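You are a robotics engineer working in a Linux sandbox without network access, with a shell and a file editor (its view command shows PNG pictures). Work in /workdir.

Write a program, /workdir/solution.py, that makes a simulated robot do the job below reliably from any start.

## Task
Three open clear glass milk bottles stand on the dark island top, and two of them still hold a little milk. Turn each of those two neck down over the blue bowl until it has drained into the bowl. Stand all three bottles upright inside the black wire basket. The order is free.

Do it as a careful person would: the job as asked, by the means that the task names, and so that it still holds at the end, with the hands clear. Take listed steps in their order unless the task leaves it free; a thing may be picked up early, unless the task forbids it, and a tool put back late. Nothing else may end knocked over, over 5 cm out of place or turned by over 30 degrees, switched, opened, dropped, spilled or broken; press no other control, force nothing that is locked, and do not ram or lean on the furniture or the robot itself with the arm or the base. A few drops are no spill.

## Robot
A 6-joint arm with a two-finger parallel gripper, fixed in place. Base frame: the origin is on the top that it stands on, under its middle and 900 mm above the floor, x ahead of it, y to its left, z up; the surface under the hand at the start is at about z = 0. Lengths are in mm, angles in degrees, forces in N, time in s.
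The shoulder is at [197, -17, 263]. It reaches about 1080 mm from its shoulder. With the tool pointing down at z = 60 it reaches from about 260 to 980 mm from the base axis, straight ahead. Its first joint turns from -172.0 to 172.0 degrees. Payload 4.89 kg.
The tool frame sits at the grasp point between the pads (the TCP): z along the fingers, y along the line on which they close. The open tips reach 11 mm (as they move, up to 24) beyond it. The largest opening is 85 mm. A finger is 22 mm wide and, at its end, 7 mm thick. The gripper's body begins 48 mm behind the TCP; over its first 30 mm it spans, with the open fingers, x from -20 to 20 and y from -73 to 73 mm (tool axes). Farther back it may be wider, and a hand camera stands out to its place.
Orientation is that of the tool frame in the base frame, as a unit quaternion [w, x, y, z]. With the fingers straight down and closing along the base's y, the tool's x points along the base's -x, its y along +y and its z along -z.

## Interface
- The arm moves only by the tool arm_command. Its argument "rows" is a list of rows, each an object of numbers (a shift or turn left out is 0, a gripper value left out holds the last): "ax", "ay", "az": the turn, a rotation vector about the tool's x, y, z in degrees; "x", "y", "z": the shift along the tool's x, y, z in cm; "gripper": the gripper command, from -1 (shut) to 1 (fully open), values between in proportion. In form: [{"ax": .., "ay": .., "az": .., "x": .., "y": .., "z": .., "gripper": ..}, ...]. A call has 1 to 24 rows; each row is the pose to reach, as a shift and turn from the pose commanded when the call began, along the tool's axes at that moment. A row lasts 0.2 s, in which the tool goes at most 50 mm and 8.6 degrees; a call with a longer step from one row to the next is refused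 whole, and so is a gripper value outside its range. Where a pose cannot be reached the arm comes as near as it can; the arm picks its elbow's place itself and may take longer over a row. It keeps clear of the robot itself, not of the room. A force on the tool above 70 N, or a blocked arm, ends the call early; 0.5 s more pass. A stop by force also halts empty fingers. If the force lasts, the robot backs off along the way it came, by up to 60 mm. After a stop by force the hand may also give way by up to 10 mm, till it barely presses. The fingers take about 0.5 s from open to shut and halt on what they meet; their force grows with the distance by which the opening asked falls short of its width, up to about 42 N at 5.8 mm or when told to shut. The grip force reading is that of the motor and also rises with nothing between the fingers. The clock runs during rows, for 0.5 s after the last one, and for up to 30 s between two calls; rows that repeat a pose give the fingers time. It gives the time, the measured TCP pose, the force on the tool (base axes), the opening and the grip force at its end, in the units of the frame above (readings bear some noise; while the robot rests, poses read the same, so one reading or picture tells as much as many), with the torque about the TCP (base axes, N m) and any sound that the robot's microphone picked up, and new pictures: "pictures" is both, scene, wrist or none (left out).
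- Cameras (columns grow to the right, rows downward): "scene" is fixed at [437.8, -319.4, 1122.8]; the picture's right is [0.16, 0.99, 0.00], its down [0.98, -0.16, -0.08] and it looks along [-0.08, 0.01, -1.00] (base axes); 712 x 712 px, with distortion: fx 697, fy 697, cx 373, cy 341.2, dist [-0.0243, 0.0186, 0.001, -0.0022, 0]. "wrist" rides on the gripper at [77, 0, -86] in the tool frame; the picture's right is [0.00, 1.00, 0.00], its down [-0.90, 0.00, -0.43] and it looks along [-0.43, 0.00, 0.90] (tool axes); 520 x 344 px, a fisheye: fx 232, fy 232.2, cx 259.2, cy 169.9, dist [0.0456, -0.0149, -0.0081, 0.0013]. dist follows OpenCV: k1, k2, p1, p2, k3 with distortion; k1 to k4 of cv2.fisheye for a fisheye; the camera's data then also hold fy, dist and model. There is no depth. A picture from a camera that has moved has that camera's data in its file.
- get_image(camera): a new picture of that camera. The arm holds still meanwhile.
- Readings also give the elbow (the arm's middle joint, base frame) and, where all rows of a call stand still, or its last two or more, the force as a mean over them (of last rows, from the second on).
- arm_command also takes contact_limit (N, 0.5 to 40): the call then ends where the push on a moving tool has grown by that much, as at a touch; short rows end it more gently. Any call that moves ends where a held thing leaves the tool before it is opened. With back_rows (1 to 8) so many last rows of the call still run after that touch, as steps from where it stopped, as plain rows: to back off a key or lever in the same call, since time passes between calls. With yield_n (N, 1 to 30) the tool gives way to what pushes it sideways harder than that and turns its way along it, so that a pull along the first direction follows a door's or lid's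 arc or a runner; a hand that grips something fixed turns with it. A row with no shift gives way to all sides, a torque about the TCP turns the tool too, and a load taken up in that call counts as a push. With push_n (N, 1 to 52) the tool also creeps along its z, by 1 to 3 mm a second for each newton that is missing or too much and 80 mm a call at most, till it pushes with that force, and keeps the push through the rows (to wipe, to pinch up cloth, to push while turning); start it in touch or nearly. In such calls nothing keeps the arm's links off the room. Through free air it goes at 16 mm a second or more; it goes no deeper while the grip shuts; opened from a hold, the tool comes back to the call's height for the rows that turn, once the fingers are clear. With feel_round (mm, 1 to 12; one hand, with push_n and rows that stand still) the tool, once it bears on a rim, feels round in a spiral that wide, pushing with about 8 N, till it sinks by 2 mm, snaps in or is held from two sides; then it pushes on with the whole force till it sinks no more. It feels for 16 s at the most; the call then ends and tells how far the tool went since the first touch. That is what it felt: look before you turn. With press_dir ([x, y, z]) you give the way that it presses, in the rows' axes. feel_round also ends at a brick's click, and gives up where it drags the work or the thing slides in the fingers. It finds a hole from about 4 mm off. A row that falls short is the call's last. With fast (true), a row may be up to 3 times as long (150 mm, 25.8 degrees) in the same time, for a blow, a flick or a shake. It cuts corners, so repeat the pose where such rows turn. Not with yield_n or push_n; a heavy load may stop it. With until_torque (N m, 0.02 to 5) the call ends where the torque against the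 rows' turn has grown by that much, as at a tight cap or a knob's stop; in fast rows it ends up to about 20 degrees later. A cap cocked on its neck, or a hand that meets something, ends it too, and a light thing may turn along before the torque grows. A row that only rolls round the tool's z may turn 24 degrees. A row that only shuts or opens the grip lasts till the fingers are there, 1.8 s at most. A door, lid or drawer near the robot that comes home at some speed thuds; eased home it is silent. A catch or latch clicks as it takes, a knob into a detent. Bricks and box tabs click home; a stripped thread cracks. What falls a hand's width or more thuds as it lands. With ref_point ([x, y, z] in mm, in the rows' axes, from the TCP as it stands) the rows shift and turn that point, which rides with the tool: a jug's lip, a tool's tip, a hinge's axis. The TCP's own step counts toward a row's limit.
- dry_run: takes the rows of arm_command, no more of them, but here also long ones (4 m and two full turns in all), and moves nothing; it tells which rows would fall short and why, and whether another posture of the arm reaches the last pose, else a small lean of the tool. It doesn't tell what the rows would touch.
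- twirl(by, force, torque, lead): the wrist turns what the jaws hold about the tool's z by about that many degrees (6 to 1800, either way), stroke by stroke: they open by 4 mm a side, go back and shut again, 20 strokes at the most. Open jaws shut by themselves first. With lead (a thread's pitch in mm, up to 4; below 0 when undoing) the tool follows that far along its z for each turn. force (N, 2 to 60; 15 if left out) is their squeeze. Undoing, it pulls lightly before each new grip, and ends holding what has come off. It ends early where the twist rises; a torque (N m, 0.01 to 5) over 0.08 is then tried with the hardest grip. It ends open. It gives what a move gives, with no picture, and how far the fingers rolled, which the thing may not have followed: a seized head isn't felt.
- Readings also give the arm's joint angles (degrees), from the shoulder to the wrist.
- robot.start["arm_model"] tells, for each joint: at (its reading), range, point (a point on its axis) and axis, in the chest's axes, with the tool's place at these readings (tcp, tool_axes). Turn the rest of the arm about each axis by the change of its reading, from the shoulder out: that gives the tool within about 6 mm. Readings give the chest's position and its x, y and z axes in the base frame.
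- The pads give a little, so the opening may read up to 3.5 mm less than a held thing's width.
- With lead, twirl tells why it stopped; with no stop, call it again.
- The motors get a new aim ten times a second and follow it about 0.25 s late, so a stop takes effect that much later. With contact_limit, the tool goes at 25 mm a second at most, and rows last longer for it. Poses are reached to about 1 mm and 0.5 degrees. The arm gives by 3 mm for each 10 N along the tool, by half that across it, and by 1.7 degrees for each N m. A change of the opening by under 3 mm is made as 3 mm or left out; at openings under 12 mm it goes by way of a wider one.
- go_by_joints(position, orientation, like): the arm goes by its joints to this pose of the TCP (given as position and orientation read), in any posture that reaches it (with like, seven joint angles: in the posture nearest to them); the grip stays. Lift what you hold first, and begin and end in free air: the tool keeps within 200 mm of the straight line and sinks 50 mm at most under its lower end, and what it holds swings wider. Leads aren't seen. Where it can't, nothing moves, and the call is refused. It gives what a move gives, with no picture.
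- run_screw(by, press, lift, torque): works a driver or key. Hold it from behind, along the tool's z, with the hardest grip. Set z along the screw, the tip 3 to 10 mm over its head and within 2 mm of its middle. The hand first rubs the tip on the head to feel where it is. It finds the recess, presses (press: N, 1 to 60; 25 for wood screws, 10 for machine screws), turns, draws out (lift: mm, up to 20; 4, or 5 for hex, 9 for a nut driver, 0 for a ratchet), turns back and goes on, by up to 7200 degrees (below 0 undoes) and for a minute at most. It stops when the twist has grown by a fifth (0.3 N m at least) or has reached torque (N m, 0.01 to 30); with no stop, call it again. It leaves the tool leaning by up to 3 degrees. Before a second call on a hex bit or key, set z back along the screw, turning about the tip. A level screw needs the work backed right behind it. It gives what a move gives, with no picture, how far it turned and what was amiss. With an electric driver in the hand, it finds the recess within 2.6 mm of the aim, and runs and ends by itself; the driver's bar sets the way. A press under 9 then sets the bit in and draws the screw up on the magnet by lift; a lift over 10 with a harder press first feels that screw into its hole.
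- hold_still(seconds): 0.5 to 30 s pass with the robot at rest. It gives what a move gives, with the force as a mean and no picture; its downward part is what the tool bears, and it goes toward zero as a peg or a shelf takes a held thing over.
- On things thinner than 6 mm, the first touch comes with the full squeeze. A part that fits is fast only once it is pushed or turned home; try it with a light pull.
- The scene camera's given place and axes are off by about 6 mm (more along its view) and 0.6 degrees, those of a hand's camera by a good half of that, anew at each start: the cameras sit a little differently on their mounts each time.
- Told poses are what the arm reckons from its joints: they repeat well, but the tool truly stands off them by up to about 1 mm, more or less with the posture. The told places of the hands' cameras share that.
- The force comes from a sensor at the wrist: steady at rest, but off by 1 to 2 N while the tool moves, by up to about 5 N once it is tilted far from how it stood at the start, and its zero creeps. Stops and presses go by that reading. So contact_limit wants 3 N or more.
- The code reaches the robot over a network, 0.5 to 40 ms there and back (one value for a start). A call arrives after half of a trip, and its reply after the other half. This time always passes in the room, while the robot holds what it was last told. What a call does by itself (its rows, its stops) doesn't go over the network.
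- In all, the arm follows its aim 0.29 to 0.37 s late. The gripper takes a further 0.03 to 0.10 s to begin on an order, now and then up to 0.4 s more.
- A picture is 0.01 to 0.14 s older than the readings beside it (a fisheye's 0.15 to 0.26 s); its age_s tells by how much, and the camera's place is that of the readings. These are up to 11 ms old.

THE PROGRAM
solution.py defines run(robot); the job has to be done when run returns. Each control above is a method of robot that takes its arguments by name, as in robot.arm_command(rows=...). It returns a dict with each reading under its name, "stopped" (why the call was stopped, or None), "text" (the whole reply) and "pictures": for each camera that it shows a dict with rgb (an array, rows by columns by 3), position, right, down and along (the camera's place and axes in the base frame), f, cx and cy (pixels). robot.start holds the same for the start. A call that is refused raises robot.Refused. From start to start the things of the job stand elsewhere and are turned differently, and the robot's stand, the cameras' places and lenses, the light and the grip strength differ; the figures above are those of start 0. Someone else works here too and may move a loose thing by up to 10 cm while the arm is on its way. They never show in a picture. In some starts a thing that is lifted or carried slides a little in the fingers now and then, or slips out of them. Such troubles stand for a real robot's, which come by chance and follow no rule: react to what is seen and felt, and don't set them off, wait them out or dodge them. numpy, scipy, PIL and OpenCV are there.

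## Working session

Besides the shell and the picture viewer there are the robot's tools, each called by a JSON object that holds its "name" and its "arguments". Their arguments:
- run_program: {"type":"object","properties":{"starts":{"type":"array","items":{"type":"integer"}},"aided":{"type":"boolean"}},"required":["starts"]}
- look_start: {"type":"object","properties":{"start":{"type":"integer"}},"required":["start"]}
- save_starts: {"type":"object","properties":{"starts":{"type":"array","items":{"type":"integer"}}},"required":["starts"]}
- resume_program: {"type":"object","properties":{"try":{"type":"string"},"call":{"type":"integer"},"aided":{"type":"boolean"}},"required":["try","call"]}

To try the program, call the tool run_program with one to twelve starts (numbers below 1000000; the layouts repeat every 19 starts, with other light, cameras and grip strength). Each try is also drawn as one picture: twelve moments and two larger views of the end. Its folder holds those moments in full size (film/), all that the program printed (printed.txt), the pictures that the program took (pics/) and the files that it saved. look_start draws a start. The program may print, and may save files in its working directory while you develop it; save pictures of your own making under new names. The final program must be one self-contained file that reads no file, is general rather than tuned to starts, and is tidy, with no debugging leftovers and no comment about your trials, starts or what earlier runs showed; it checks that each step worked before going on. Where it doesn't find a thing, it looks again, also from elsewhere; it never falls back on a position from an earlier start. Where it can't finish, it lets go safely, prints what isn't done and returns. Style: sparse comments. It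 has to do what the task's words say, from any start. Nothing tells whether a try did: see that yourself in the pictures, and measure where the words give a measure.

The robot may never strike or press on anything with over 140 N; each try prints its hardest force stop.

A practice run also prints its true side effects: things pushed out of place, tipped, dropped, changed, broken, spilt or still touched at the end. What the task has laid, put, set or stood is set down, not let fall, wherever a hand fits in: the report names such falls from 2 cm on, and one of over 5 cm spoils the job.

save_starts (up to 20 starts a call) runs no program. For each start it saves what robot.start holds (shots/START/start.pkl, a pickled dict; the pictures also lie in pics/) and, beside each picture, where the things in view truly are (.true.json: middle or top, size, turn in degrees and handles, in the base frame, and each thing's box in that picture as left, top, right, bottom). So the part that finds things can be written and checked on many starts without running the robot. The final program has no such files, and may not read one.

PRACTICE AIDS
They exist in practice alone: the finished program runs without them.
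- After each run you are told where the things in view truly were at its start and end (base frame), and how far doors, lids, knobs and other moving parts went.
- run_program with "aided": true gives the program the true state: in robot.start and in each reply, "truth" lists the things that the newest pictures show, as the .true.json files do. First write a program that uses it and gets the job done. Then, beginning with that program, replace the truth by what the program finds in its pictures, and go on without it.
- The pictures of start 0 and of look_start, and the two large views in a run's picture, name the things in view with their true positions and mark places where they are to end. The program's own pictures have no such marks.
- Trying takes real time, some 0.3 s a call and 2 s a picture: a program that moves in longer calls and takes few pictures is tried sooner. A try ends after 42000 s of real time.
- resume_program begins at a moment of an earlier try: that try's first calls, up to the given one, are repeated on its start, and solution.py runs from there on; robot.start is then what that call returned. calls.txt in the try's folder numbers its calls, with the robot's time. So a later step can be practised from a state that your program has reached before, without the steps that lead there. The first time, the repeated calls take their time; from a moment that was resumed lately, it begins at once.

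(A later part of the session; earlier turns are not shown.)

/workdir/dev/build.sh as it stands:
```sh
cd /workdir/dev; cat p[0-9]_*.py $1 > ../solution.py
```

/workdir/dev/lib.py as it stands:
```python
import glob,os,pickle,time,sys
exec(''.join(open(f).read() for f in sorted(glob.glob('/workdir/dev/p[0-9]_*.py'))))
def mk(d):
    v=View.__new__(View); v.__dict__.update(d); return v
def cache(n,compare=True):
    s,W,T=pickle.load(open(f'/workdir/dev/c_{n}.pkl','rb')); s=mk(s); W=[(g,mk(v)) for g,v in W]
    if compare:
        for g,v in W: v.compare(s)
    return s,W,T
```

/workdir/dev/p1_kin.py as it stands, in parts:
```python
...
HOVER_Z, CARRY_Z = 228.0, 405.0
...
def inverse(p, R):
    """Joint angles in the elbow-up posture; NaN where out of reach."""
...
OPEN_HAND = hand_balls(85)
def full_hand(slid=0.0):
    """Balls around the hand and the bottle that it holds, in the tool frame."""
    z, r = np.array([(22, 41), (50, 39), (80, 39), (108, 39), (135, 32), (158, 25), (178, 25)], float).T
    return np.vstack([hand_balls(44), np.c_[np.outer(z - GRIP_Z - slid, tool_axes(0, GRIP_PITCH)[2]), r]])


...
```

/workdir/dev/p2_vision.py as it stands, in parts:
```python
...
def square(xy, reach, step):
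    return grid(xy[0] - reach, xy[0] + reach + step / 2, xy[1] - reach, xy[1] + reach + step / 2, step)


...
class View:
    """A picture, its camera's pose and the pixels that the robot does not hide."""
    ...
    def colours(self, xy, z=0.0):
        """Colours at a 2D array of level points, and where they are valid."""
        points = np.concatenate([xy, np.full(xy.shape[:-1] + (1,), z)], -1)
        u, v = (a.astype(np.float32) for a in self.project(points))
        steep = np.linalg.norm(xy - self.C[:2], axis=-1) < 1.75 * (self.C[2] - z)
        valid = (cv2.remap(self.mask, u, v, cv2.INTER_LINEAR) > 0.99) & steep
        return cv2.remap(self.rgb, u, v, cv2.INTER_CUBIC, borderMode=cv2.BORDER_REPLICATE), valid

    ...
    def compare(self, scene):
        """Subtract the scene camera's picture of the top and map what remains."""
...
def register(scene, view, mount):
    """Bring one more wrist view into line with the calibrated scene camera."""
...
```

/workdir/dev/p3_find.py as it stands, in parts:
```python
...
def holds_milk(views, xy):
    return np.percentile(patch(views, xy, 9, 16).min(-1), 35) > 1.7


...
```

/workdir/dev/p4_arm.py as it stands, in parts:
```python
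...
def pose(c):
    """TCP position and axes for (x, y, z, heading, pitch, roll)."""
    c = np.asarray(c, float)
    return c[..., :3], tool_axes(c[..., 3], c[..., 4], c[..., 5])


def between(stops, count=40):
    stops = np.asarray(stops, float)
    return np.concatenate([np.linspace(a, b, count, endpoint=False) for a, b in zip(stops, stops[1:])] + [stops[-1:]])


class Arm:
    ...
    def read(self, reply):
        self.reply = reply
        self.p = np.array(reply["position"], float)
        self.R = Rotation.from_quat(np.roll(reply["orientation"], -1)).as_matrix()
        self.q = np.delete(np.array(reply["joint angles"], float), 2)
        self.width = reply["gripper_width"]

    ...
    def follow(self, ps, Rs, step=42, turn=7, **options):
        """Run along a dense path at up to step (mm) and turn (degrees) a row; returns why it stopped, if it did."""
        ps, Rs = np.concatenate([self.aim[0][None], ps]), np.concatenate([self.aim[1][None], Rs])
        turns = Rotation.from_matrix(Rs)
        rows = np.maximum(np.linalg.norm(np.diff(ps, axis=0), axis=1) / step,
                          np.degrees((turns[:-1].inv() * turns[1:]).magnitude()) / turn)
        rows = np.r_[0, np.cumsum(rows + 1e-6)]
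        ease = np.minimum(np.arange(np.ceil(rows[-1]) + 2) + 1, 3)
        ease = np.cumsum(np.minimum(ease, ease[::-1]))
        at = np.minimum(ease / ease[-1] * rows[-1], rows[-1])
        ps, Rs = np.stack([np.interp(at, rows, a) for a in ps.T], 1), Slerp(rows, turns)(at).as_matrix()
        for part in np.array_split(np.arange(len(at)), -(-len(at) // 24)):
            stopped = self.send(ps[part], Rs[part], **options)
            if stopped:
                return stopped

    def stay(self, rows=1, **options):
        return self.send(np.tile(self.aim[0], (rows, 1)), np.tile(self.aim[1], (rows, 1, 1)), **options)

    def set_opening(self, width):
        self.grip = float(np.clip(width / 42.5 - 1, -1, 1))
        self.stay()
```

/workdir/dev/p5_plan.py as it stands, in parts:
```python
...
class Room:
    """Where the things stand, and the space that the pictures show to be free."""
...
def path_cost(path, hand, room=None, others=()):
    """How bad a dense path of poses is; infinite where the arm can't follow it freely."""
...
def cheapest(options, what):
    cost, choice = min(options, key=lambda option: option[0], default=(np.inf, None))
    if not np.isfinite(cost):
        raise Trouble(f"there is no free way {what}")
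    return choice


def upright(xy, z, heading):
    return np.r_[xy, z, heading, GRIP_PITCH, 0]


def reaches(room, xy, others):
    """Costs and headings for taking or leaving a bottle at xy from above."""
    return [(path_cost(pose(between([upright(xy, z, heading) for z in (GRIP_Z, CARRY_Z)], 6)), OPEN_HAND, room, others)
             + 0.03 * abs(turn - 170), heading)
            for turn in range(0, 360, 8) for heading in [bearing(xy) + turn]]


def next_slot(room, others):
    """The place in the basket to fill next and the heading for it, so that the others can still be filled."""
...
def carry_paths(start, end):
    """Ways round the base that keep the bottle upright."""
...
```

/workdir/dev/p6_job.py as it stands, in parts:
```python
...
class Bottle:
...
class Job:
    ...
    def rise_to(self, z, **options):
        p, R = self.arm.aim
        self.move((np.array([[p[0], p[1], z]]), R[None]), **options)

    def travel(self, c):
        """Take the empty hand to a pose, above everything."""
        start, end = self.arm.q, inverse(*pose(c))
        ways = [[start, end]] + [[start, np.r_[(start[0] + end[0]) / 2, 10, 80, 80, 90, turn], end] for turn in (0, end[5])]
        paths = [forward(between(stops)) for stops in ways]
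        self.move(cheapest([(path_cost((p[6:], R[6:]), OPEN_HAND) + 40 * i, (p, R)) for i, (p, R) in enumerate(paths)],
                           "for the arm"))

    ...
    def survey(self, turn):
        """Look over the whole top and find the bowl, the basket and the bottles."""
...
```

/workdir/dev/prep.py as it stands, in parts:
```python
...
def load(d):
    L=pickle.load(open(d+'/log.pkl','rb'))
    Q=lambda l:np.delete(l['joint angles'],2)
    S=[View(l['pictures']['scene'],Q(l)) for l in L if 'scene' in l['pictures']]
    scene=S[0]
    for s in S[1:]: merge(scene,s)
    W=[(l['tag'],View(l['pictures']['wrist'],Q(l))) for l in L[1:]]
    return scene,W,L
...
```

```bash
cd /workdir/runs; cat 010_start0/notes.txt; cat 010_start1/notes.txt; tail -5 010_start0/calls.txt; tail -12 010_start1/calls.txt
```

```text
126 survey [389.  -35.5] 0.6825770405889715 [ 325. -610.   -1.] 0.12932578508114795 [(0.31, array([ 383., -193.])), (0.3, array([ 469.5, -299.5])), (0.25, array([ 540.5, -159.5])), (0.22, array([ 511. , -864.5])), (0.11, array([320.5, 193.5]))] [True, True, False] 2
142 confirm [ 0. -1.] 0.1267672093725216
153 grip 42.3 41.4
Traceback (most recent call last):
  File "solution.py", line 985, in run
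    job.do()
    ~~~~~~^^
  File "solution.py", line 959, in do
    self.place()
    ~~~~~~~~~~^^
  File "solution.py", line 935, in place
    self.carry(upright(xy, CARRY_Z, heading))
    ~~~~~~~~~~^^^^^^^^^^^^^^^^^^^^^^^^^^^^^^^
  File "solution.py", line 822, in carry
    self.move(cheapest([(path_cost(path, full_hand(self.slid), self.room, self.others()) + 5 * i, path)
    ~~~~~~~~~^^^^^^^^^^^^^^^^^^^^^^^^^^^^^^^^^^^^^^^^^^^^^^^^^^^^^^^^^^^^^^^^^^^^^^^^^^^^^^^^^^^^^^^^^^
  File "solution.py", line 803, in move
    raise Trouble(f"the arm did not get there ({stopped})")
<run_path>.Trouble: the arm did not get there (None)

141 survey [205.  346.5] 0.7088207322724012 [ 575.  -247.5   39. ] 0.11773318603955986 [(0.37, array([498., 139.])), (0.32, array([453.5, 275. ])), (0.3, array([270., 184.])), (0.24, array([ 903.5, -189. ])), (0.14, array([ 70.5, 307. ]))] [True, False, True] 3
157 confirm [0. 0.] 0.16155998419179254
167 grip 42.0 25.8
192 touch 0.9000000000000057 stopped in row 14: the force on the tool changed by as much as was asked; the commanded pose now lies on the row's line, as far along as the tool got 41.5
210 confirm [0. 1.] 0.11141076047525218
220 grip 43.2 25.6
228 pour [211.58 336.46 267.   237.29  22.     0.  ] [171.08 146.15 164.   226.63] 170.0
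292 touch 3.0999999999999943 stopped in row 13: the force on the tool changed by as much as was asked; the commanded pose now lies on the row's line, as far along as the tool got 42.0
310 confirm [0. 1.] 0.12265295568924246
320 grip 43.9 25.0
328 pour [211.58 336.46 267.   237.29  22.     0.  ] [171.08 146.15 164.   226.63] 170.0
Traceback (most recent call last):
  File "solution.py", line 985, in run
    job.do()
    ~~~~~~^^
  File "solution.py", line 958, in do
    self.drain()
    ~~~~~~~~~~^^
  File "solution.py", line 924, in drain
    self.move(pose(between(path[FLOW_ENDS:], 4)), step=10, turn=3)
    ~~~~~~~~~^^^^^^^^^^^^^^^^^^^^^^^^^^^^^^^^^^^^^^^^^^^^^^^^^^^^^
  File "solution.py", line 800, in move
    raise Trouble("the bottle slipped out of the fingers")
<run_path>.Trouble: the bottle slipped out of the fingers

53 156.9 s arm_command
54 159.6 s arm_command
55 160.5 s arm_command
56 165.7 s arm_command
57 167.8 s arm_command
124 324.3 s arm_command
125 326.9 s arm_command
126 327.8 s arm_command
127 332.5 s arm_command
128 333.4 s arm_command
129 338.6 s arm_command
130 339.5 s arm_command
131 344.6 s arm_command
132 349.5 s arm_command
133 354.4 s arm_command
134 355.3 s arm_command
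135 357.9 s arm_command
```

View /workdir/runs/010_start1/film.png

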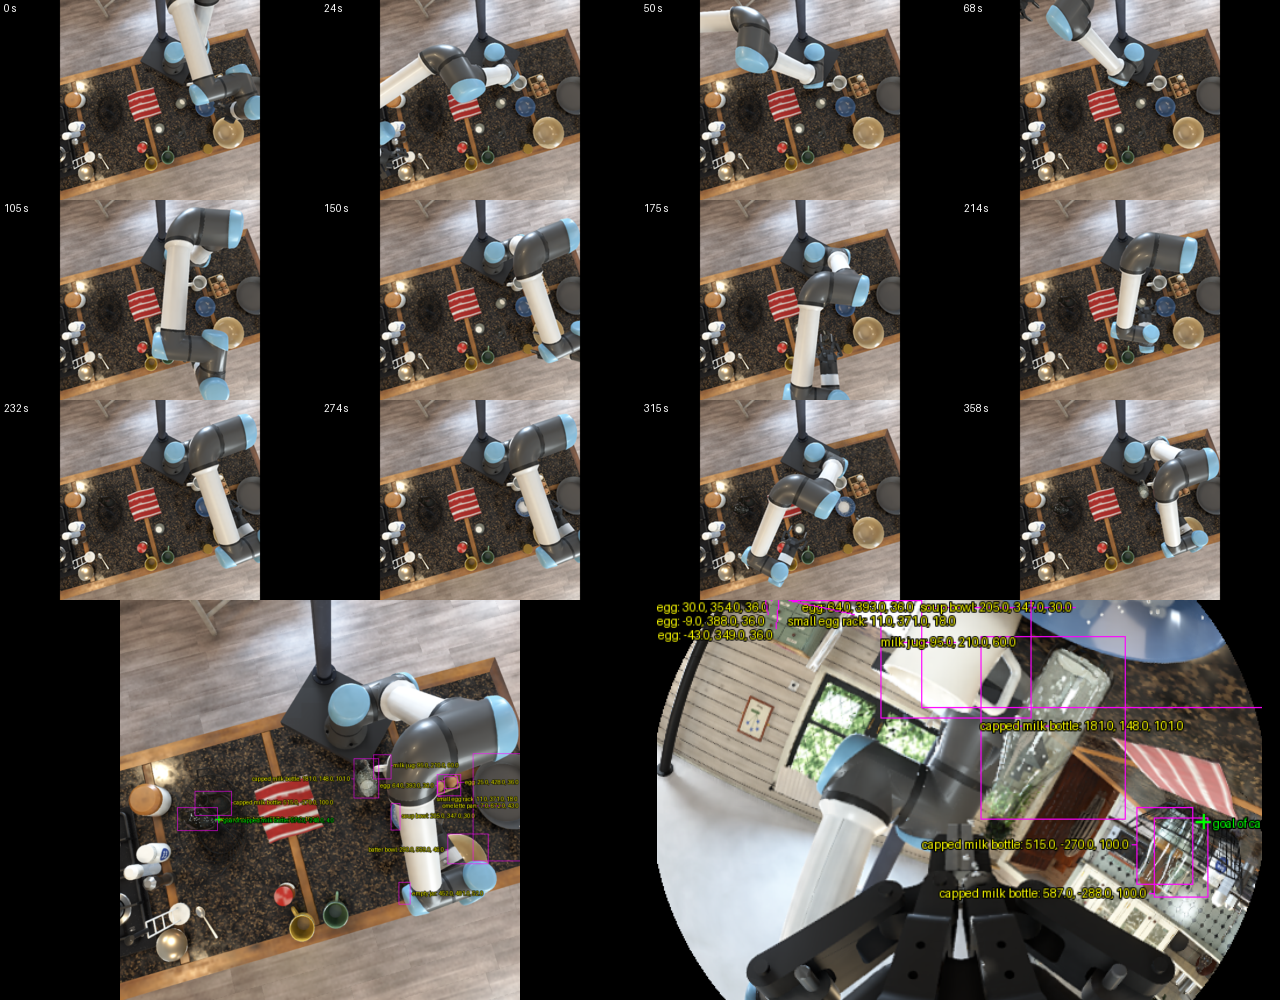

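```bash
cd /workdir/dev; cat > sheet.py <<'E'
import sys,pickle,numpy as np,cv2
from scipy.spatial.transform import Rotation
run=sys.argv[1]; tags=sys.argv[2].split(',') if len(sys.argv)>2 and sys.argv[2]!='-' else None
lo,hi=(int(sys.argv[3]),int(sys.argv[4])) if len(sys.argv)>4 else (0,999)
L=pickle.load(open(f'/workdir/runs/{run}/log.pkl','rb'))
ims=[]
for i,l in enumerate(L['looks']):
    if not lo<=i<=hi: continue
    if tags and l['tag'] not in tags: continue
    if not tags and l['tag'] in('survey',): continue
    r=l['reply']; im=np.ascontiguousarray(r['pictures']['wrist']['rgb'][...,::-1])
    cv2.putText(im,f"{i} {l['tag']} w{r['gripper_width']} t{r['clock']:.0f}",(5,18),0,0.6,(0,255,255),2)
    ims.append(im)
while len(ims)%3: ims.append(0*ims[0])
cv2.imwrite('/workdir/dev/a.png',np.vstack([np.hstack(ims[i:i+3]) for i in range(0,len(ims),3)]))
E
cat > dump.py <<'E'
import sys,pickle,numpy as np
from scipy.spatial.transform import Rotation
np.set_printoptions(precision=1,suppress=True,linewidth=200)
L=pickle.load(open(f'/workdir/runs/{sys.argv[1]}/log.pkl','rb'))
for i,l in enumerate(L['looks']):
    r=l['reply']
    if l['tag']=='survey': continue
    p=np.array(r['position']);R=Rotation.from_quat(np.roll(r['orientation'],-1)).as_matrix()
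    b=[t for t in r.get('truth',[]) if 'bottle' in t.get('name','')]
    s=''
    if b:
        t=min(b,key=lambda t:np.linalg.norm(np.array(t['middle'])-p)); d=(np.array(t['middle'])-p)@R
        s=f"{d} {np.linalg.norm(d):.1f}"
    print(i,l['tag'],round(r['clock']),p,r['gripper_width'],r['finger_force'],np.array(r['ft_force']),np.round(np.array(r['moment'])@R*100),s)
E
python - <<'E'
import pickle
L=pickle.load(open('/workdir/runs/010_start1/log.pkl','rb'))
print(L['looks'][25]['reply'].keys()); print(L['looks'][25]['reply']['truth'][:2])
E
python dump.py 010_start1; ls -la --time-style=full-iso ../runs/010_start*/ | head -30
```

```text
dict_keys(['stopped', 'text', 'clock', 'position', 'orientation', 'ft_force', 'mean force', 'moment', 'gripper_width', 'finger_force', 'joint angles', 'elbow', "joints allow a turn about the tool's z of", 'chest position', 'chest axes', 'truth', 'pictures'])
[{'name': 'capped milk bottle', 'centre': [270.0, 184.0, 95.0], 'size': [74.0, 74.0, 190.0], 'yaw': 141.0, 'tilt': 0, 'foot_top_z': [0.0, 190.0]}, {'name': 'soup bowl', 'centre': [205.0, 347.0, 30.0], 'size': [144.0, 137.0, 59.0], 'yaw': -135.0, 'tilt': 0, 'foot_top_z': [0.0, 60.0]}]
../runs/010_start0/:
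total 31036
drwxr-xr-x  4 agent agent     4096 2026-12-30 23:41:37.054173533 +0000 .
drwxr-xr-x 45 agent agent     4096 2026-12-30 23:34:40.630158314 +0000 ..
-rw-r--r--  1 agent agent     1268 1970-01-01 00:00:00.000000000 +0000 calls.txt
drwxr-xr-x  2 agent agent     4096 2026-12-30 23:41:37.034173533 +0000 film
-rw-r--r--  1 agent agent  1493646 1970-01-01 00:00:00.000000000 +0000 film.png
-rw-r--r--  1 agent agent 30210544 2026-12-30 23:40:50.162171820 +0000 log.pkl
-rw-r--r--  1 agent agent     1277 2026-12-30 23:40:50.154679845 +0000 notes.txt
drwxr-xr-x  2 agent agent     4096 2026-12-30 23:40:27.462465228 +0000 pics
-rw-r--r--  1 agent agent      201 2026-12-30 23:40:50.150171819 +0000 printed.txt
-rw-r--r--  1 agent agent    43841 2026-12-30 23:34:39.431325982 +0000 solution.py

../runs/010_start1/:
total 58712
drwxr-xr-x  4 agent agent     4096 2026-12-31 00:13:52.222244262 +0000 .
drwxr-xr-x 45 agent agent     4096 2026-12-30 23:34:40.630158314 +0000 ..
-rw-r--r--  1 agent agent     3097 1970-01-01 00:00:00.000000000 +0000 calls.txt
drwxr-xr-x  2 agent agent     4096 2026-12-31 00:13:52.206244262 +0000 film
-rw-r--r--  1 agent agent  1444980 1970-01-01 00:00:00.000000000 +0000 film.png
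-rw-r--r--  1 agent agent 58598837 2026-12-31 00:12:24.366241051 +0000 log.pkl
-rw-r--r--  1 agent agent     1490 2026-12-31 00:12:24.350844663 +0000 notes.txt
drwxr-xr-x  2 agent agent     4096 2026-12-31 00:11:13.323050536 +0000 pics
-rw-r--r--  1 agent agent      201 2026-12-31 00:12:24.346251343 +0000 printed.txt
-rw-r--r--  1 agent agent    43841 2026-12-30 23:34:40.638588860 +0000 solution.pyTraceback (most recent call last):
  File "/workdir/dev/dump.py", line 12, in <module>
    t=min(b,key=lambda t:np.linalg.norm(np.array(t['middle'])-p)); d=(np.array(t['middle'])-p)@R
  File "/workdir/dev/dump.py", line 12, in <lambda>
    t=min(b,key=lambda t:np.linalg.norm(np.array(t['middle'])-p)); d=(np.array(t['middle'])-p)@R
                                                 ~^^^^^^^^^^
KeyError: 'middle'
```

```bash
cd /workdir/dev; sed -i "s/'middle'/'centre'/g; s/s=f\"{d} {np.linalg.norm(d):.1f}\"/s=f\"{d} {np.linalg.norm(d):.1f} tilt {t['tilt']}\"/" dump.py; python dump.py 010_start1; python sheet.py 010_start1 tilted,flowed,neckdown,overbowl,up,drained
```

```text
18 confirm 151 [397.5 428.4 304.5] 85.2 0.1 [ 1.1 -0.3  1.3] [ -9. -15.  -3.] [-31.4  -0.5 264.4] 266.3 tilt 0
19 confirm 157 [594.8 356.2 304.9] 85.2 0.1 [-2.8  0.7  0.5] [ 35. -20.   4.] [-32.4  -1.6 263.8] 265.8 tilt 0
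20 hover 162 [453.5 274.4 228. ] 85.2 0.1 [-3.7  0.4  1.9] [ 38. -35.   8.] [-123.5   -0.5   49.4] 133.0 tilt 0
21 around 165 [453.6 274.4 173.7] 85.2 0.1 [-3.6  0.   1.5] [ 31. -30.   8.] [-73.1  -0.5  29.2] 78.7 tilt 0
22 shut 168 [453.9 274.3 173.8] 42.0 25.6 [-2.8 -0.1  5.3] [ 30. -26.   5.] [-73.1  -0.6  29.3] 78.8 tilt 0
23 lifted 171 [453.6 275.3 212.9] 41.5 26.1 [-3.2  0.3 -2.7] [ 30. -18.   7.] [-73.3  -0.6  29.1] 78.9 tilt 0
24 up 175 [453.1 274.7 405.1] 41.5 25.7 [-3.9  0.3 -2.6] [ 36. -25.   8.] [-73.6  -1.2  28.9] 79.1 tilt 0
25 overbasket 182 [ 514.8 -269.8  405. ] 41.5 25.6 [-3.8  0.8 -2.7] [ 34. -25.  10.] [-73.3  -0.5  29.4] 79.0 tilt 0
26 rim 185 [ 515.  -270.6  298.3] 41.5 25.2 [-4.2  0.5 -2.1] [ 35. -36.   8.] [-72.9  -1.   28.5] 78.3 tilt 0
27 left 196 [ 514.9 -270.   227.9] 85.2 0.0 [-4.2  0.6  0.9] [ 30. -29.   8.] [-118.9   -1.7   47.2] 127.9 tilt 0
28 confirm 204 [215.2 338.8 302.7] 85.2 0.0 [ 1.4 -0.3  1.5] [-13. -17.  -1.] [-31.7   1.4 262.9] 264.8 tilt 0
29 confirm 210 [412.4 266.6 303.6] 85.2 0.1 [-2.8  0.6  0.7] [ 32. -24.   2.] [-154.4 -152.6  141.4] 259.1 tilt 0
30 hover 215 [270.2 185.1 226. ] 85.2 0.2 [-3.7  0.3  1.2] [ 34. -29.   8.] [-121.    -0.2   50.3] 131.0 tilt 0
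31 around 218 [270.8 184.8 170.9] 85.2 0.0 [-4.   0.5  1.2] [ 38. -29.   8.] [-69.8   0.1  29.7] 75.9 tilt 0
32 shut 221 [270.7 184.7 170.9] 43.2 26.0 [-3.6  0.4  1.6] [ 32. -30.   9.] [-69.9   0.1  29.6] 75.9 tilt 0
33 lifted 224 [271.1 184.7 211.2] 43.2 24.9 [-3.4 -0.2 -3.4] [ 24. -19.   6.] [-69.1   0.5  32.3] 76.3 tilt 3
34 up 228 [270.2 185.2 403. ] 43.2 24.8 [-3.4  0.5 -3.3] [ 34. -23.   7.] [-69.2  -0.3  34.2] 77.2 tilt 4
35 overbowl 232 [211.5 337.5 402.4] 43.2 25.2 [-1.8 -0.2 -2.7] [ 26. -18.   5.] [-68.6  -0.4  34.2] 76.6 tilt 5
36 tilted 239 [223.5 325.9 171.8] 42.7 24.3 [-1.7  0.6 -2.1] [-22. -31. -28.] [-69.    2.1  34.9] 77.3 tilt 61
37 flowed 254 [219.2 322.7 161.5] 42.7 23.6 [-3.2  0.4 -3.3] [-42. -14. -21.] [-69.1   1.4  35.3] 77.6 tilt 106
38 neckdown 263 [210.9 329.2 223.9] 42.7 23.7 [-2.8 -0.4 -2. ] [-38.  32.   1.] [-69.2   1.7  34.6] 77.4 tilt 144
39 drained 274 [211.6 338.  402.7] 42.5 23.7 [-2.2  0.8 -2.7] [ 36. -11.   6.] [-69.3   0.7  35.7] 78.0 tilt 6
40 overbasket 282 [ 597.9 -276.9  405.3] 42.5 23.0 [-3.9  0.6 -2. ] [ 41. -35.   6.] [-69.5   0.3  37. ] 78.7 tilt 7
41 rim 286 [ 598.4 -277.4  298.6] 42.0 22.8 [-3.5  0.8 -1.8] [ 41. -36.   5.] [-69.8  -0.4  37. ] 79.0 tilt 7
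42 left 297 [ 599.6 -277.3  228.3] 85.2 0.0 [-3.5 -0.5  0.7] [ 22. -23.   7.] [-112.6   -2.1   63.6] 129.4 tilt 0
43 confirm 304 [501.1 303.4 302.8] 85.2 0.2 [-0.1 -0.2  0.7] [ 5. -4. -1.] [-31.    2.7 263.1] 265.0 tilt 0
44 confirm 310 [661.9 167.7 304.1] 85.2 0.1 [-3.3  1.   0.5] [ 24. -32.   6.] [-28.8   0.2 265.7] 267.2 tilt 0
45 hover 315 [500.4 139.9 227.2] 85.2 0.0 [-3.9  0.1  0.2] [  7. -23.   9.] [-121.5   -0.2   52.2] 132.2 tilt 0
46 around 318 [500.3 139.7 171.7] 85.2 0.1 [-4.4  0.5  0.8] [ 14. -31.   5.] [-70.1  -0.2  31.2] 76.7 tilt 0
47 shut 321 [500.6 139.5 172.2] 43.9 25.5 [-3.8  0.   0.4] [ 11. -27.   3.] [-70.1   0.1  32.5] 77.3 tilt 0
48 lifted 324 [500.6 139.9 211.5] 43.9 25.6 [-4.1 -0.1 -3.7] [  3. -26.   8.] [-70.4   0.7  32.6] 77.6 tilt 0
49 up 328 [499.9 140.1 403.7] 43.9 25.9 [-4.5  0.  -4.1] [  7. -20.   7.] [-69.9   0.4  31.7] 76.8 tilt 0
50 overbowl 333 [214.4 339.  402.3] 43.9 25.9 [-2.  -0.3 -2.4] [ 26. -22.   5.] [-70.5   0.1  32. ] 77.4 tilt 0
51 tilted 340 [224.9 326.6 172. ] 43.7 25.3 [-2.7  0.1 -1.9] [-26. -36. -28.] [-70.7   2.8  32.8] 78.0 tilt 63
52 flowed 355 [220.8 323.4 160.5] 43.2 23.8 [-2.4  0.1 -2.3] [-51.   6. -18.] [-61.3   2.9  51.3] 80.0 tilt 98
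```

View /workdir/dev/a.png

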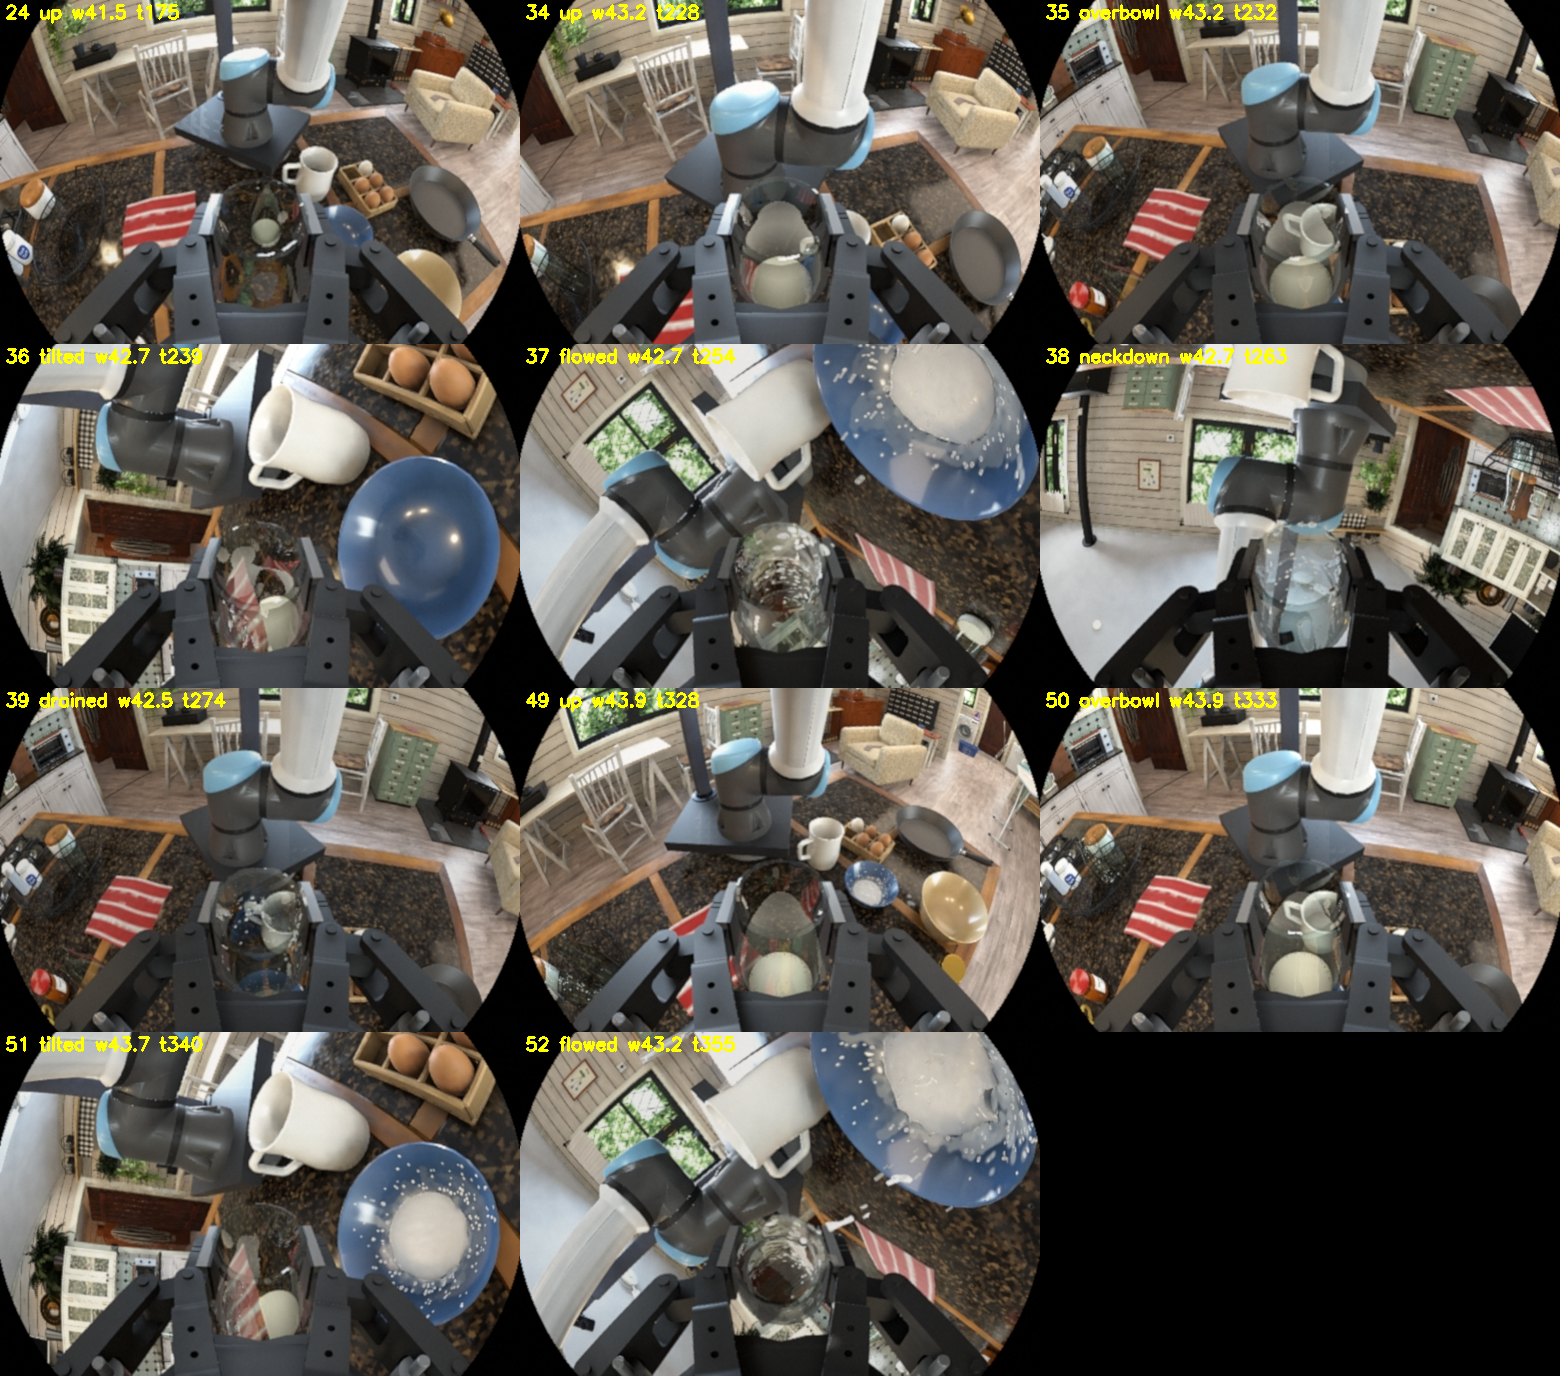

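```bash
cd /workdir/dev; python - <<'E'
from lib import *
L=pickle.load(open('/workdir/runs/010_start1/log.pkl','rb'))
sc=mk(L['scene'])
ims=[]
for i in (37,43,44,49,51,52):
    l=L['looks'][i]; r=l['reply']; v=View(r['pictures']['wrist'],None,l['held']); v.C,v.R=l['pose']
    xy=square(np.array([205,347]),170,0.7)
    c,ok=v.colours(xy,0.); im=np.ascontiguousarray(np.clip(c,0,255).astype(np.uint8)[...,::-1])
    cv2.circle(im,(243,243),int(72/0.7),(0,255,255),1); cv2.putText(im,f"{i} {l['tag']}",(5,18),0,0.6,(0,255,255),2); ims.append(im)
cv2.imwrite('a.png',np.vstack([np.hstack(ims[:3]),np.hstack(ims[3:])]))
L=pickle.load(open('/workdir/runs/010_start0/log.pkl','rb'))
print(L['looks'][-1]['reply']['text'])
E
python dump.py 010_start0; ls ../runs/010_start0/pics | tail -4; head -3 ../runs/010_start0/calls.txt
```

```text
clock: 160.5
position: [540.7, -159.2, 404.9]
orientation: [-0.408, 0.567, 0.604, 0.383]
ft_force: [-0.5, 1.2, -5.3]
mean force: [-0.55, 1.17, -5.29]
moment: [0.17, -0.01, -0.09]
gripper_width: 42.3
finger_force: 41.3
joint angles: [-50.1, 25.0, 0.0, 74.2, 35.8, 56.7, 15.4]
elbow: [181.0, -133.8, 647.9]
joints allow a turn about the tool's z of: [160.0, -190.0]
chest position: [-0.1, -0.2, 263.1]
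chest axes: [[1.0, 0.0, -0.0001], [0.0, 1.0, 0.0], [0.0001, 0.0, 1.0]]
16 confirm 137 [ 703.7 -159.3  305. ] 85.2 0.0 [-0.7  1.3 -1.5] [18.  8. -3.] [-34.1  -0.7 263.5] 265.7 tilt 0
17 confirm 142 [ 540.9 -323.   305.1] 85.2 0.1 [-0.3  0.8 -0.9] [-5.  3.  2.] [-131.8  -72.   164.7] 222.9 tilt 0
18 hover 148 [ 540.7 -159.5  228.6] 85.2 0.0 [ 0.1  0.6 -1. ] [-2. 10.  1.] [-124.3    0.4   49. ] 133.6 tilt 0
19 around 151 [ 540.6 -159.7  173.2] 85.2 0.0 [-1.  1.  0.] [-16.  -3.  -1.] [-72.8   0.4  28.7] 78.2 tilt 0
20 shut 154 [ 540.7 -159.7  173.6] 42.3 41.2 [-0.3  1.3 -0.3] [-10.  28.  -2.] [-73.1   0.3  28.9] 78.6 tilt 0
21 lifted 157 [ 540.6 -159.3  213.6] 42.3 40.9 [-0.4  1.2 -4.9] [-7. 14.  1.] [-73.2   0.4  28.7] 78.6 tilt 0
22 up 160 [ 540.7 -159.2  404.9] 42.3 41.3 [-0.5  1.2 -5.3] [-9. 17.  1.] [-73.1   0.3  29.6] 78.9 tilt 0
072_scene.json
072_scene.png
072_wrist.json
072_wrist.png
1 3.4 s arm_command
2 6.7 s arm_command
3 7.7 s arm_command
```

View /workdir/dev/a.png

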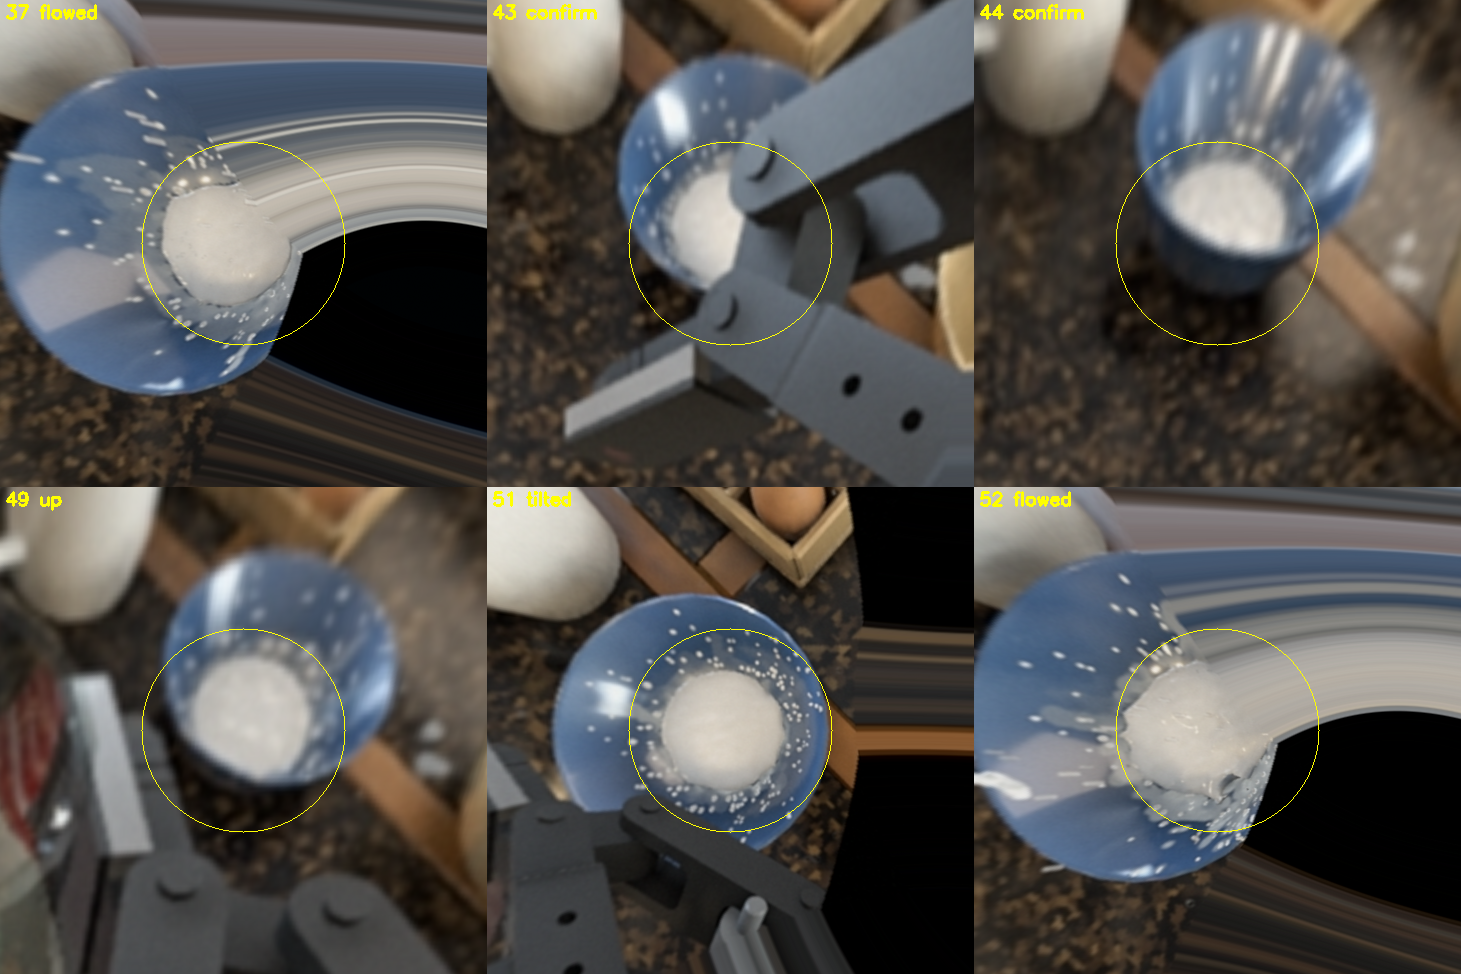

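```bash
cd /workdir/dev; cat > rl.py <<'E'
from lib import *
np.set_printoptions(precision=1,suppress=True,linewidth=200,legacy='1.25')
def load(run): 
    L=pickle.load(open(f'/workdir/runs/{run}/log.pkl','rb')); return L,mk(L['scene'])
def qof(r): return np.delete(np.array(r['joint angles'],float),2)
def view(l,sc=None):
    r=l['reply']; v=View(r['pictures']['wrist'],qof(r),l['held']); v.C,v.R=l['pose']
    if sc is not None: v.compare(sc)
    return v
def toolpose(r): return np.array(r['position'],float),Rotation.from_quat(np.roll(r['orientation'],-1)).as_matrix()
def truth(r,name='bottle'): return [t for t in r.get('truth',[]) if name in t['name']]
E
python - <<'E'
from rl import *
L,sc=load('010_start0')
views=[]
for l in L['looks']:
    if l['tag']=='survey':
        v=View(l['reply']['pictures']['wrist'],qof(l['reply'])); register(sc,v,L['mount']); v.compare(sc); views.append(v)
R=L['room']; B=[Bottle(xy,0) for xy in R['bottles']]
room=Room(sc,views,B,R['bowl'],R['basket'])
others=[b.xy for b in B[:2]]
xy,h=next_slot(room,others); print(xy,h)
p,Rm=L['looks'][-1]['aim']; here=upright(p[:2],p[2],np.degrees(np.arctan2(Rm[1,2],Rm[0,2]))); print(here)
P=[(path_cost(path,full_hand(),room,others)+5*i,path) for i,path in enumerate(carry_paths(here,upright(xy,CARRY_Z,h)))]
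print([round(c,1) for c,_ in P])
path=cheapest(P,'')
print(np.c_[path[0],inverse(*path)][::4])
E
cat ../runs/010_start0/pics/072_wrist.json | head -30; ls ../runs/010_start0/film
```

```text
[ 324.3 -649. ] 236.1598618208296
[ 540.5 -159.5  405.    93.6   22.     0. ]
[inf, 17.0, 29.7, 28.9, 35.6, 31.0, 51.7, inf]
[[ 540.5 -159.5  405.   -50.1   25.    74.2   35.8   56.8   15.3]
 [ 537.1 -158.4  405.   -50.3   24.6   74.9   36.    56.9   15.2]
 [ 533.6 -157.2  405.   -50.5   24.1   75.6   36.2   57.1   15.1]
 [ 530.2 -156.1  405.   -50.7   23.6   76.3   36.3   57.3   15.1]
 [ 526.7 -154.9  405.   -50.9   23.1   76.9   36.5   57.4   15. ]
 [ 523.3 -153.8  405.   -51.1   22.7   77.6   36.6   57.6   14.9]
 [ 519.8 -152.6  405.   -51.3   22.2   78.2   36.7   57.8   14.8]
 [ 516.4 -151.5  405.   -51.4   21.8   78.9   36.9   57.9   14.7]
 [ 513.  -150.4  405.   -51.6   21.3   79.5   37.    58.1   14.6]
 [ 509.5 -149.2  405.   -51.8   20.8   80.2   37.1   58.3   14.5]
 [ 506.1 -148.1  405.   -52.    20.4   80.8   37.2   58.5   14.3]
 [ 491.6 -186.   405.   -50.7   27.8   69.8   31.    70.2    8.4]
 [ 474.  -222.5  405.   -49.2   33.1   61.4   26.7   82.     3.3]
 [ 453.3 -257.4  405.   -47.7   36.    56.7   24.8   93.8   -1.5]
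 [ 429.6 -290.4  405.   -46.5   35.9   57.    25.8  105.8   -6.6]
 [ 403.2 -321.1  405.   -45.6   32.8   62.2   30.1  118.   -12.4]
 [ 374.2 -349.5  405.   -45.2   27.    71.6   38.1  130.4  -20.1]
 [ 342.9 -375.3  405.   -45.8   18.9   84.5   51.7  142.8  -32.2]
 [ 309.4 -398.3  405.   -47.7    8.9  101.1   78.1  153.8  -55.2]
 [ 274.2 -418.4  405.   -51.9    2.1  119.9  131.3  157.7 -100. ]
 [ 237.3 -435.3  405.   -59.5    1.5  131.1  179.5  146.7 -142. ]
 [ 246.  -456.7  405.   -60.     4.4  128.   179.9  146.4 -142.6]
 [ 254.7 -478.   405.   -60.4    7.3  124.9  180.1  146.  -143.2]
 [ 263.4 -499.4  405.   -60.8   10.   121.6  179.9  145.7 -143.6]
 [ 272.1 -520.8  405.   -61.2   12.7  118.3  179.6  145.5 -144. ]
 [ 280.8 -542.1  405.   -61.5   15.3  114.8  179.1  145.2 -144.4]
 [ 289.5 -563.5  405.   -61.8   17.9  111.3  178.4  145.  -144.8]
 [ 298.2 -584.9  405.   -62.    20.4  107.6  177.5  144.8 -145.1]
 [ 306.9 -606.3  405.   -62.3   23.   103.8  176.5  144.6 -145.3]
 [ 315.6 -627.6  405.   -62.5   25.5   99.9  175.3  144.4 -145.6]
 [ 324.3 -649.   405.   -62.7   28.1   95.8  174.   144.3 -145.8]]
{"position": [543.6, -209.9, 507.4], "right": [0.9978, 0.0649, -0.0006], "down": [0.0474, -0.734, -0.6774], "along": [-0.0444, 0.676, -0.7355], "f": 232.0, "cx": 259.2, "cy": 169.9, "fy": 232.2, "dist": [0.0456, -0.0149, -0.0081, 0.0013], "model": "fisheye", "age_s": 0.219}00_0s.png
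01_8s.png
02_18s.png
03_37s.png
04_50s.png
05_62s.png
06_73s.png
07_99s.png
08_120s.png
09_141s.png
10_160s.png
11_168s.png
```

```bash
cd /workdir/dev; python - <<'E'
s=open('p4_arm.py').read()
s=s.replace('''        rows = np.maximum(np.linalg.norm(np.diff(ps, axis=0), axis=1) / step,
                          np.degrees((turns[:-1].inv() * turns[1:]).magnitude()) / turn)
''','''        joints = np.nan_to_num(np.abs(np.diff(inverse(ps, Rs), axis=0))).max(1)
        rows = np.max([np.linalg.norm(np.diff(ps, axis=0), axis=1) / step, np.minimum(joints, 40) / 9,
                       np.degrees((turns[:-1].inv() * turns[1:]).magnitude()) / turn], 0)
''')
open('p4_arm.py','w').write(s)
E
for i in 0 1 2 3 4 5 6 7 8 9 10 11; do echo -n "$i: "; ls ../runs/009_start$i | tr '\n' ' '; head -c 300 ../runs/009_start$i/printed.txt | head -2; done; cat ../runs/009_start1/notes.txt 2>/dev/null | head
```

```text
0: calls.txt film film.png log.pkl pics printed.txt solution.py 1: calls.txt film film.png log.pkl pics printed.txt solution.py 2: calls.txt film film.png log.pkl pics printed.txt solution.py 3: calls.txt film film.png log.pkl pics printed.txt solution.py 4: calls.txt film film.png log.pkl pics printed.txt solution.py 5: calls.txt film film.png log.pkl pics printed.txt solution.py 6: calls.txt film film.png log.pkl pics printed.txt solution.py 7: calls.txt film film.png log.pkl pics printed.txt solution.py 8: calls.txt film film.png log.pkl pics printed.txt solution.py 9: calls.txt film film.png log.pkl pics printed.txt solution.py 10: calls.txt film film.png log.pkl pics printed.txt solution.py 11: calls.txt film film.png log.pkl pics printed.txt solution.py 
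```

```bash
cd /workdir/dev; tail -50 ex6.py; python - <<'E'
import pickle
L=pickle.load(open('/workdir/runs/009_start1/log.pkl','rb'))
print(type(L),len(L)); print(L[0] if not isinstance(L,dict) else L.keys()) if False else None
for n in range(12):
    L=pickle.load(open(f'/workdir/runs/009_start{n}/log.pkl','rb'))
    f=[]
    for l in L:
        r=l[-1] if isinstance(l,tuple) else l
        for x in (l if isinstance(l,tuple) else [l]):
            if isinstance(x,dict) and 'finger_force' in x: f.append(x['finger_force'])
    print(n,max(f) if f else None)
E
```

```text
import pickle
def run(robot):
    A=Arm(robot); T=robot.start['truth']; log=[]
    B=[np.array(t['centre'][:2]) for t in T if 'bottle' in t['name']]
    obs=[(t['centre'][0],t['centre'][1],max(t['size'][:2])/2,t['centre'][2]+t['size'][2]/2) for t in T if t.get('size') and 'centre' in t and 'basket' not in t['name']]
    def clear(balls,b):
        O=np.array([o for o in obs if np.hypot(o[0]-b[0],o[1]-b[1])>5])
        h=np.linalg.norm(balls[...,None,:2]-O[:,:2],axis=-1)-O[:,2]; v=balls[...,None,2]-O[:,3]
        return min((np.where((h>0)&(v>0),np.hypot(h,v),np.maximum(h,v))-balls[...,None,3]).min(),(balls[...,2]-balls[...,3]).min()-60)
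    def J(c): return A.follow(*forward(between([inverse(*A.aim),inverse(*pose(c))])))
    def st(tag):
        A.stay(pictures='wrist'); t=min([t for t in A.reply['truth'] if 'bottle' in t['name'] and 'centre' in t],key=lambda t:np.linalg.norm(np.array(t['centre'])-A.p))
        d=A.R.T@(np.array(t['centre'])-A.p); log.append((tag,A.reply['clock'],A.width,A.reply['finger_force'],d,t['tilt'],t['foot_top_z'],A.p[2],np.linalg.norm(np.array(t['centre'][:2])-b)))
    for i,(zg,g) in enumerate(((174,25),(95,22),(176,80))):
        b=B[i]; best=None
        for h in range(60,271,10):
            c=np.r_[b,zg,bearing(b)+h,g,0]; path=between([c+[0,0,200,0,0,0],c],4); q=inverse(*pose(path))
            if not in_range(q).all() or not in_range(inverse(*pose(between([c+[0,0,230,-25,0,0],c+[0,0,230,25,0,0]],8)))).all(): continue
            s=min(clear(placed(hand_balls(85),*pose(path)),b),clear(arm_balls(q),b),25)-abs(h-150)*.02
            if best is None or s>best[0]: best=s,c
        if best is None or best[0]<3: print('skip',i,best); continue
        c=best[1]; back=np.r_[-70*unit(c[3])*(g<50),20,0,0,0]; up=np.r_[0,0,230,0,0,0]
        J(c+back+up); A.follow(*pose([c+back])); st(f'pre{i}'); A.follow(*pose([c]),step=15); A.set_opening(0); A.stay(2); st(f'shut{i}')
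        for k,d in enumerate([[0,0,30,0,0,0],up,up+[-60,0,0,25,0,0],up+[0,60,0,-25,0,0],up+[0,-60,0,25,0,0],up+[-60,0,0,-25,0,0],up+[0,60,0,25,0,0],up+[0,-60,0,-25,0,0],up,[0,0,35,0,0,0]]):
            s=A.follow(*pose(between([c+(prev if k else 0),c+d]))); prev=np.array(d,float); st(f'm{i}')
            if s: print('STOP',i,k,s,A.reply['text'][-300:]); break
        else: A.follow(*pose([c-[0,0,5,0,0,0]]),step=4,contact_limit=5); st(f'down{i}')
        A.set_opening(85); A.follow(*pose([c+back+up]))
        if s: break
    pickle.dump(log,open('log.pkl','wb'))
<class 'list'> 39
0 None
1 None
2 None
3 None
4 None
5 None
6 None
7 None
8 None
9 None
10 None
11 None
```

```bash
cd /workdir/dev; python - <<'E'
from lib import *
for n in range(12):
    L=pickle.load(open(f'/workdir/runs/009_start{n}/log.pkl','rb'))
    print(n,round(np.median([l[3] for l in L if l[0].startswith('m')])),end=' | ')
print()
E={}
for n in range(19,38):
    s,W,T=cache(n,False); V=[v for g,v in W]
    B=[np.array(t['centre'][:2]) for t in T if 'bottle' in t['name']]
    E[n%19]=[[round(x) for x in b] for b in B if not holds_milk(V,b)]
print(E)
E
```

```text
0 42 | 1 26 | 2 31 | 3 22 | 4 44 | 5 23 | 6 32 | 7 35 | 8 40 | 9 32 | 10 26 | 11 22 | Traceback (most recent call last):
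  File "<stdin>", line 9, in <module>
TypeError: string indices must be integers, not 'str'
```

```bash
cd /workdir/dev; cat > ex7.py <<'E'
import pickle, traceback
np.set_printoptions(precision=1, suppress=True, linewidth=200, legacy="1.25")
def run(robot):
    global GRIP_PITCH, GRIP_Z
    job = Job(robot); A = job.arm; out = []
    def st(tag):
        A.stay(pictures='wrist')
        t = min([t for t in A.reply['truth'] if 'bottle' in t['name'] and 'centre' in t], key=lambda t: np.linalg.norm(np.array(t['centre']) - A.p))
        d = A.R.T @ (np.array(t['centre']) - A.p); a = np.degrees(np.arctan2(d[2], -d[0]))
        out.append(f"{tag} w{A.width} f{A.reply['finger_force']} L{np.linalg.norm(d):.1f} a{a:.1f} y{d[1]:.1f} tilt{t['tilt']} yaw{t['yaw']}")
        return np.array(t['centre']), a, np.linalg.norm(d)
    try:
        job.survey(0); room = job.room
        b = [b for b in room.bottles if not b.milk][0]
        for z, g in ((173, 22), (177, 22), (177, 10), (173, 10), (168, 10), (175, 0), (90, 22), (80, 22)):
            GRIP_PITCH, GRIP_Z = g, z
            others = job.others(b)
            opts = []
            for cost, h in reaches(room, b.xy, others):
                top = upright(b.xy, 450, h)
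                opts.append((cost + path_cost(pose(between([top, top + [0, 0, 0, 0, 75, 0]], 8)), OPEN_HAND, room, others), h))
            cost, h = min(opts)
            if not np.isfinite(cost):
                out.append(f"skip {z} {g}"); continue
            out.append(f"--- z{z} g{g} heading {h:.0f}")
            top = upright(b.xy, 450, h)
            job.travel(top); c, _, _ = st('pre') if False else (None, 0, 0)
            job.rise_to(240); c, _, _ = st('hover'); b.xy = c[:2]; top = upright(b.xy, 450, h)
            A.follow(*pose([upright(b.xy, 240, h)])); job.rise_to(z, step=15); A.set_opening(0); st('shut')
            job.rise_to(450, step=25); _, a0, _ = st('up'); prev = top
            for dp in (20, 30, 42, 56, 75):
                nxt = top + [0, 0, 0, 0, dp, 0]
                A.follow(*pose(between([prev, nxt], 6)), turn=4); A.stay(5); prev = nxt
                _, a, _ = st(f'p{dp}')
                if abs(a - a0) > 10: break
            end = top.copy(); end[4] = a
            A.follow(*pose(between([prev, end], 6)), turn=4)
            c, a, Lg = st('back'); end[4] = a; end[2] = 95 + Lg + 12
            A.follow(*pose([end]), step=25); end[2] -= 20
            A.follow(*pose([end]), step=4, contact_limit=4.5); A.set_opening(85); job.rise_to(240, step=15)
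            c, _, _ = st('left'); b.xy = c[:2]; job.rise_to(400)
    except Exception:
        out.append(traceback.format_exc()[-400:])
    open('notes.txt', 'w').write('\n'.join(out) + '\n')
E
sh build.sh ex7.py
```

```text
(no output)
```

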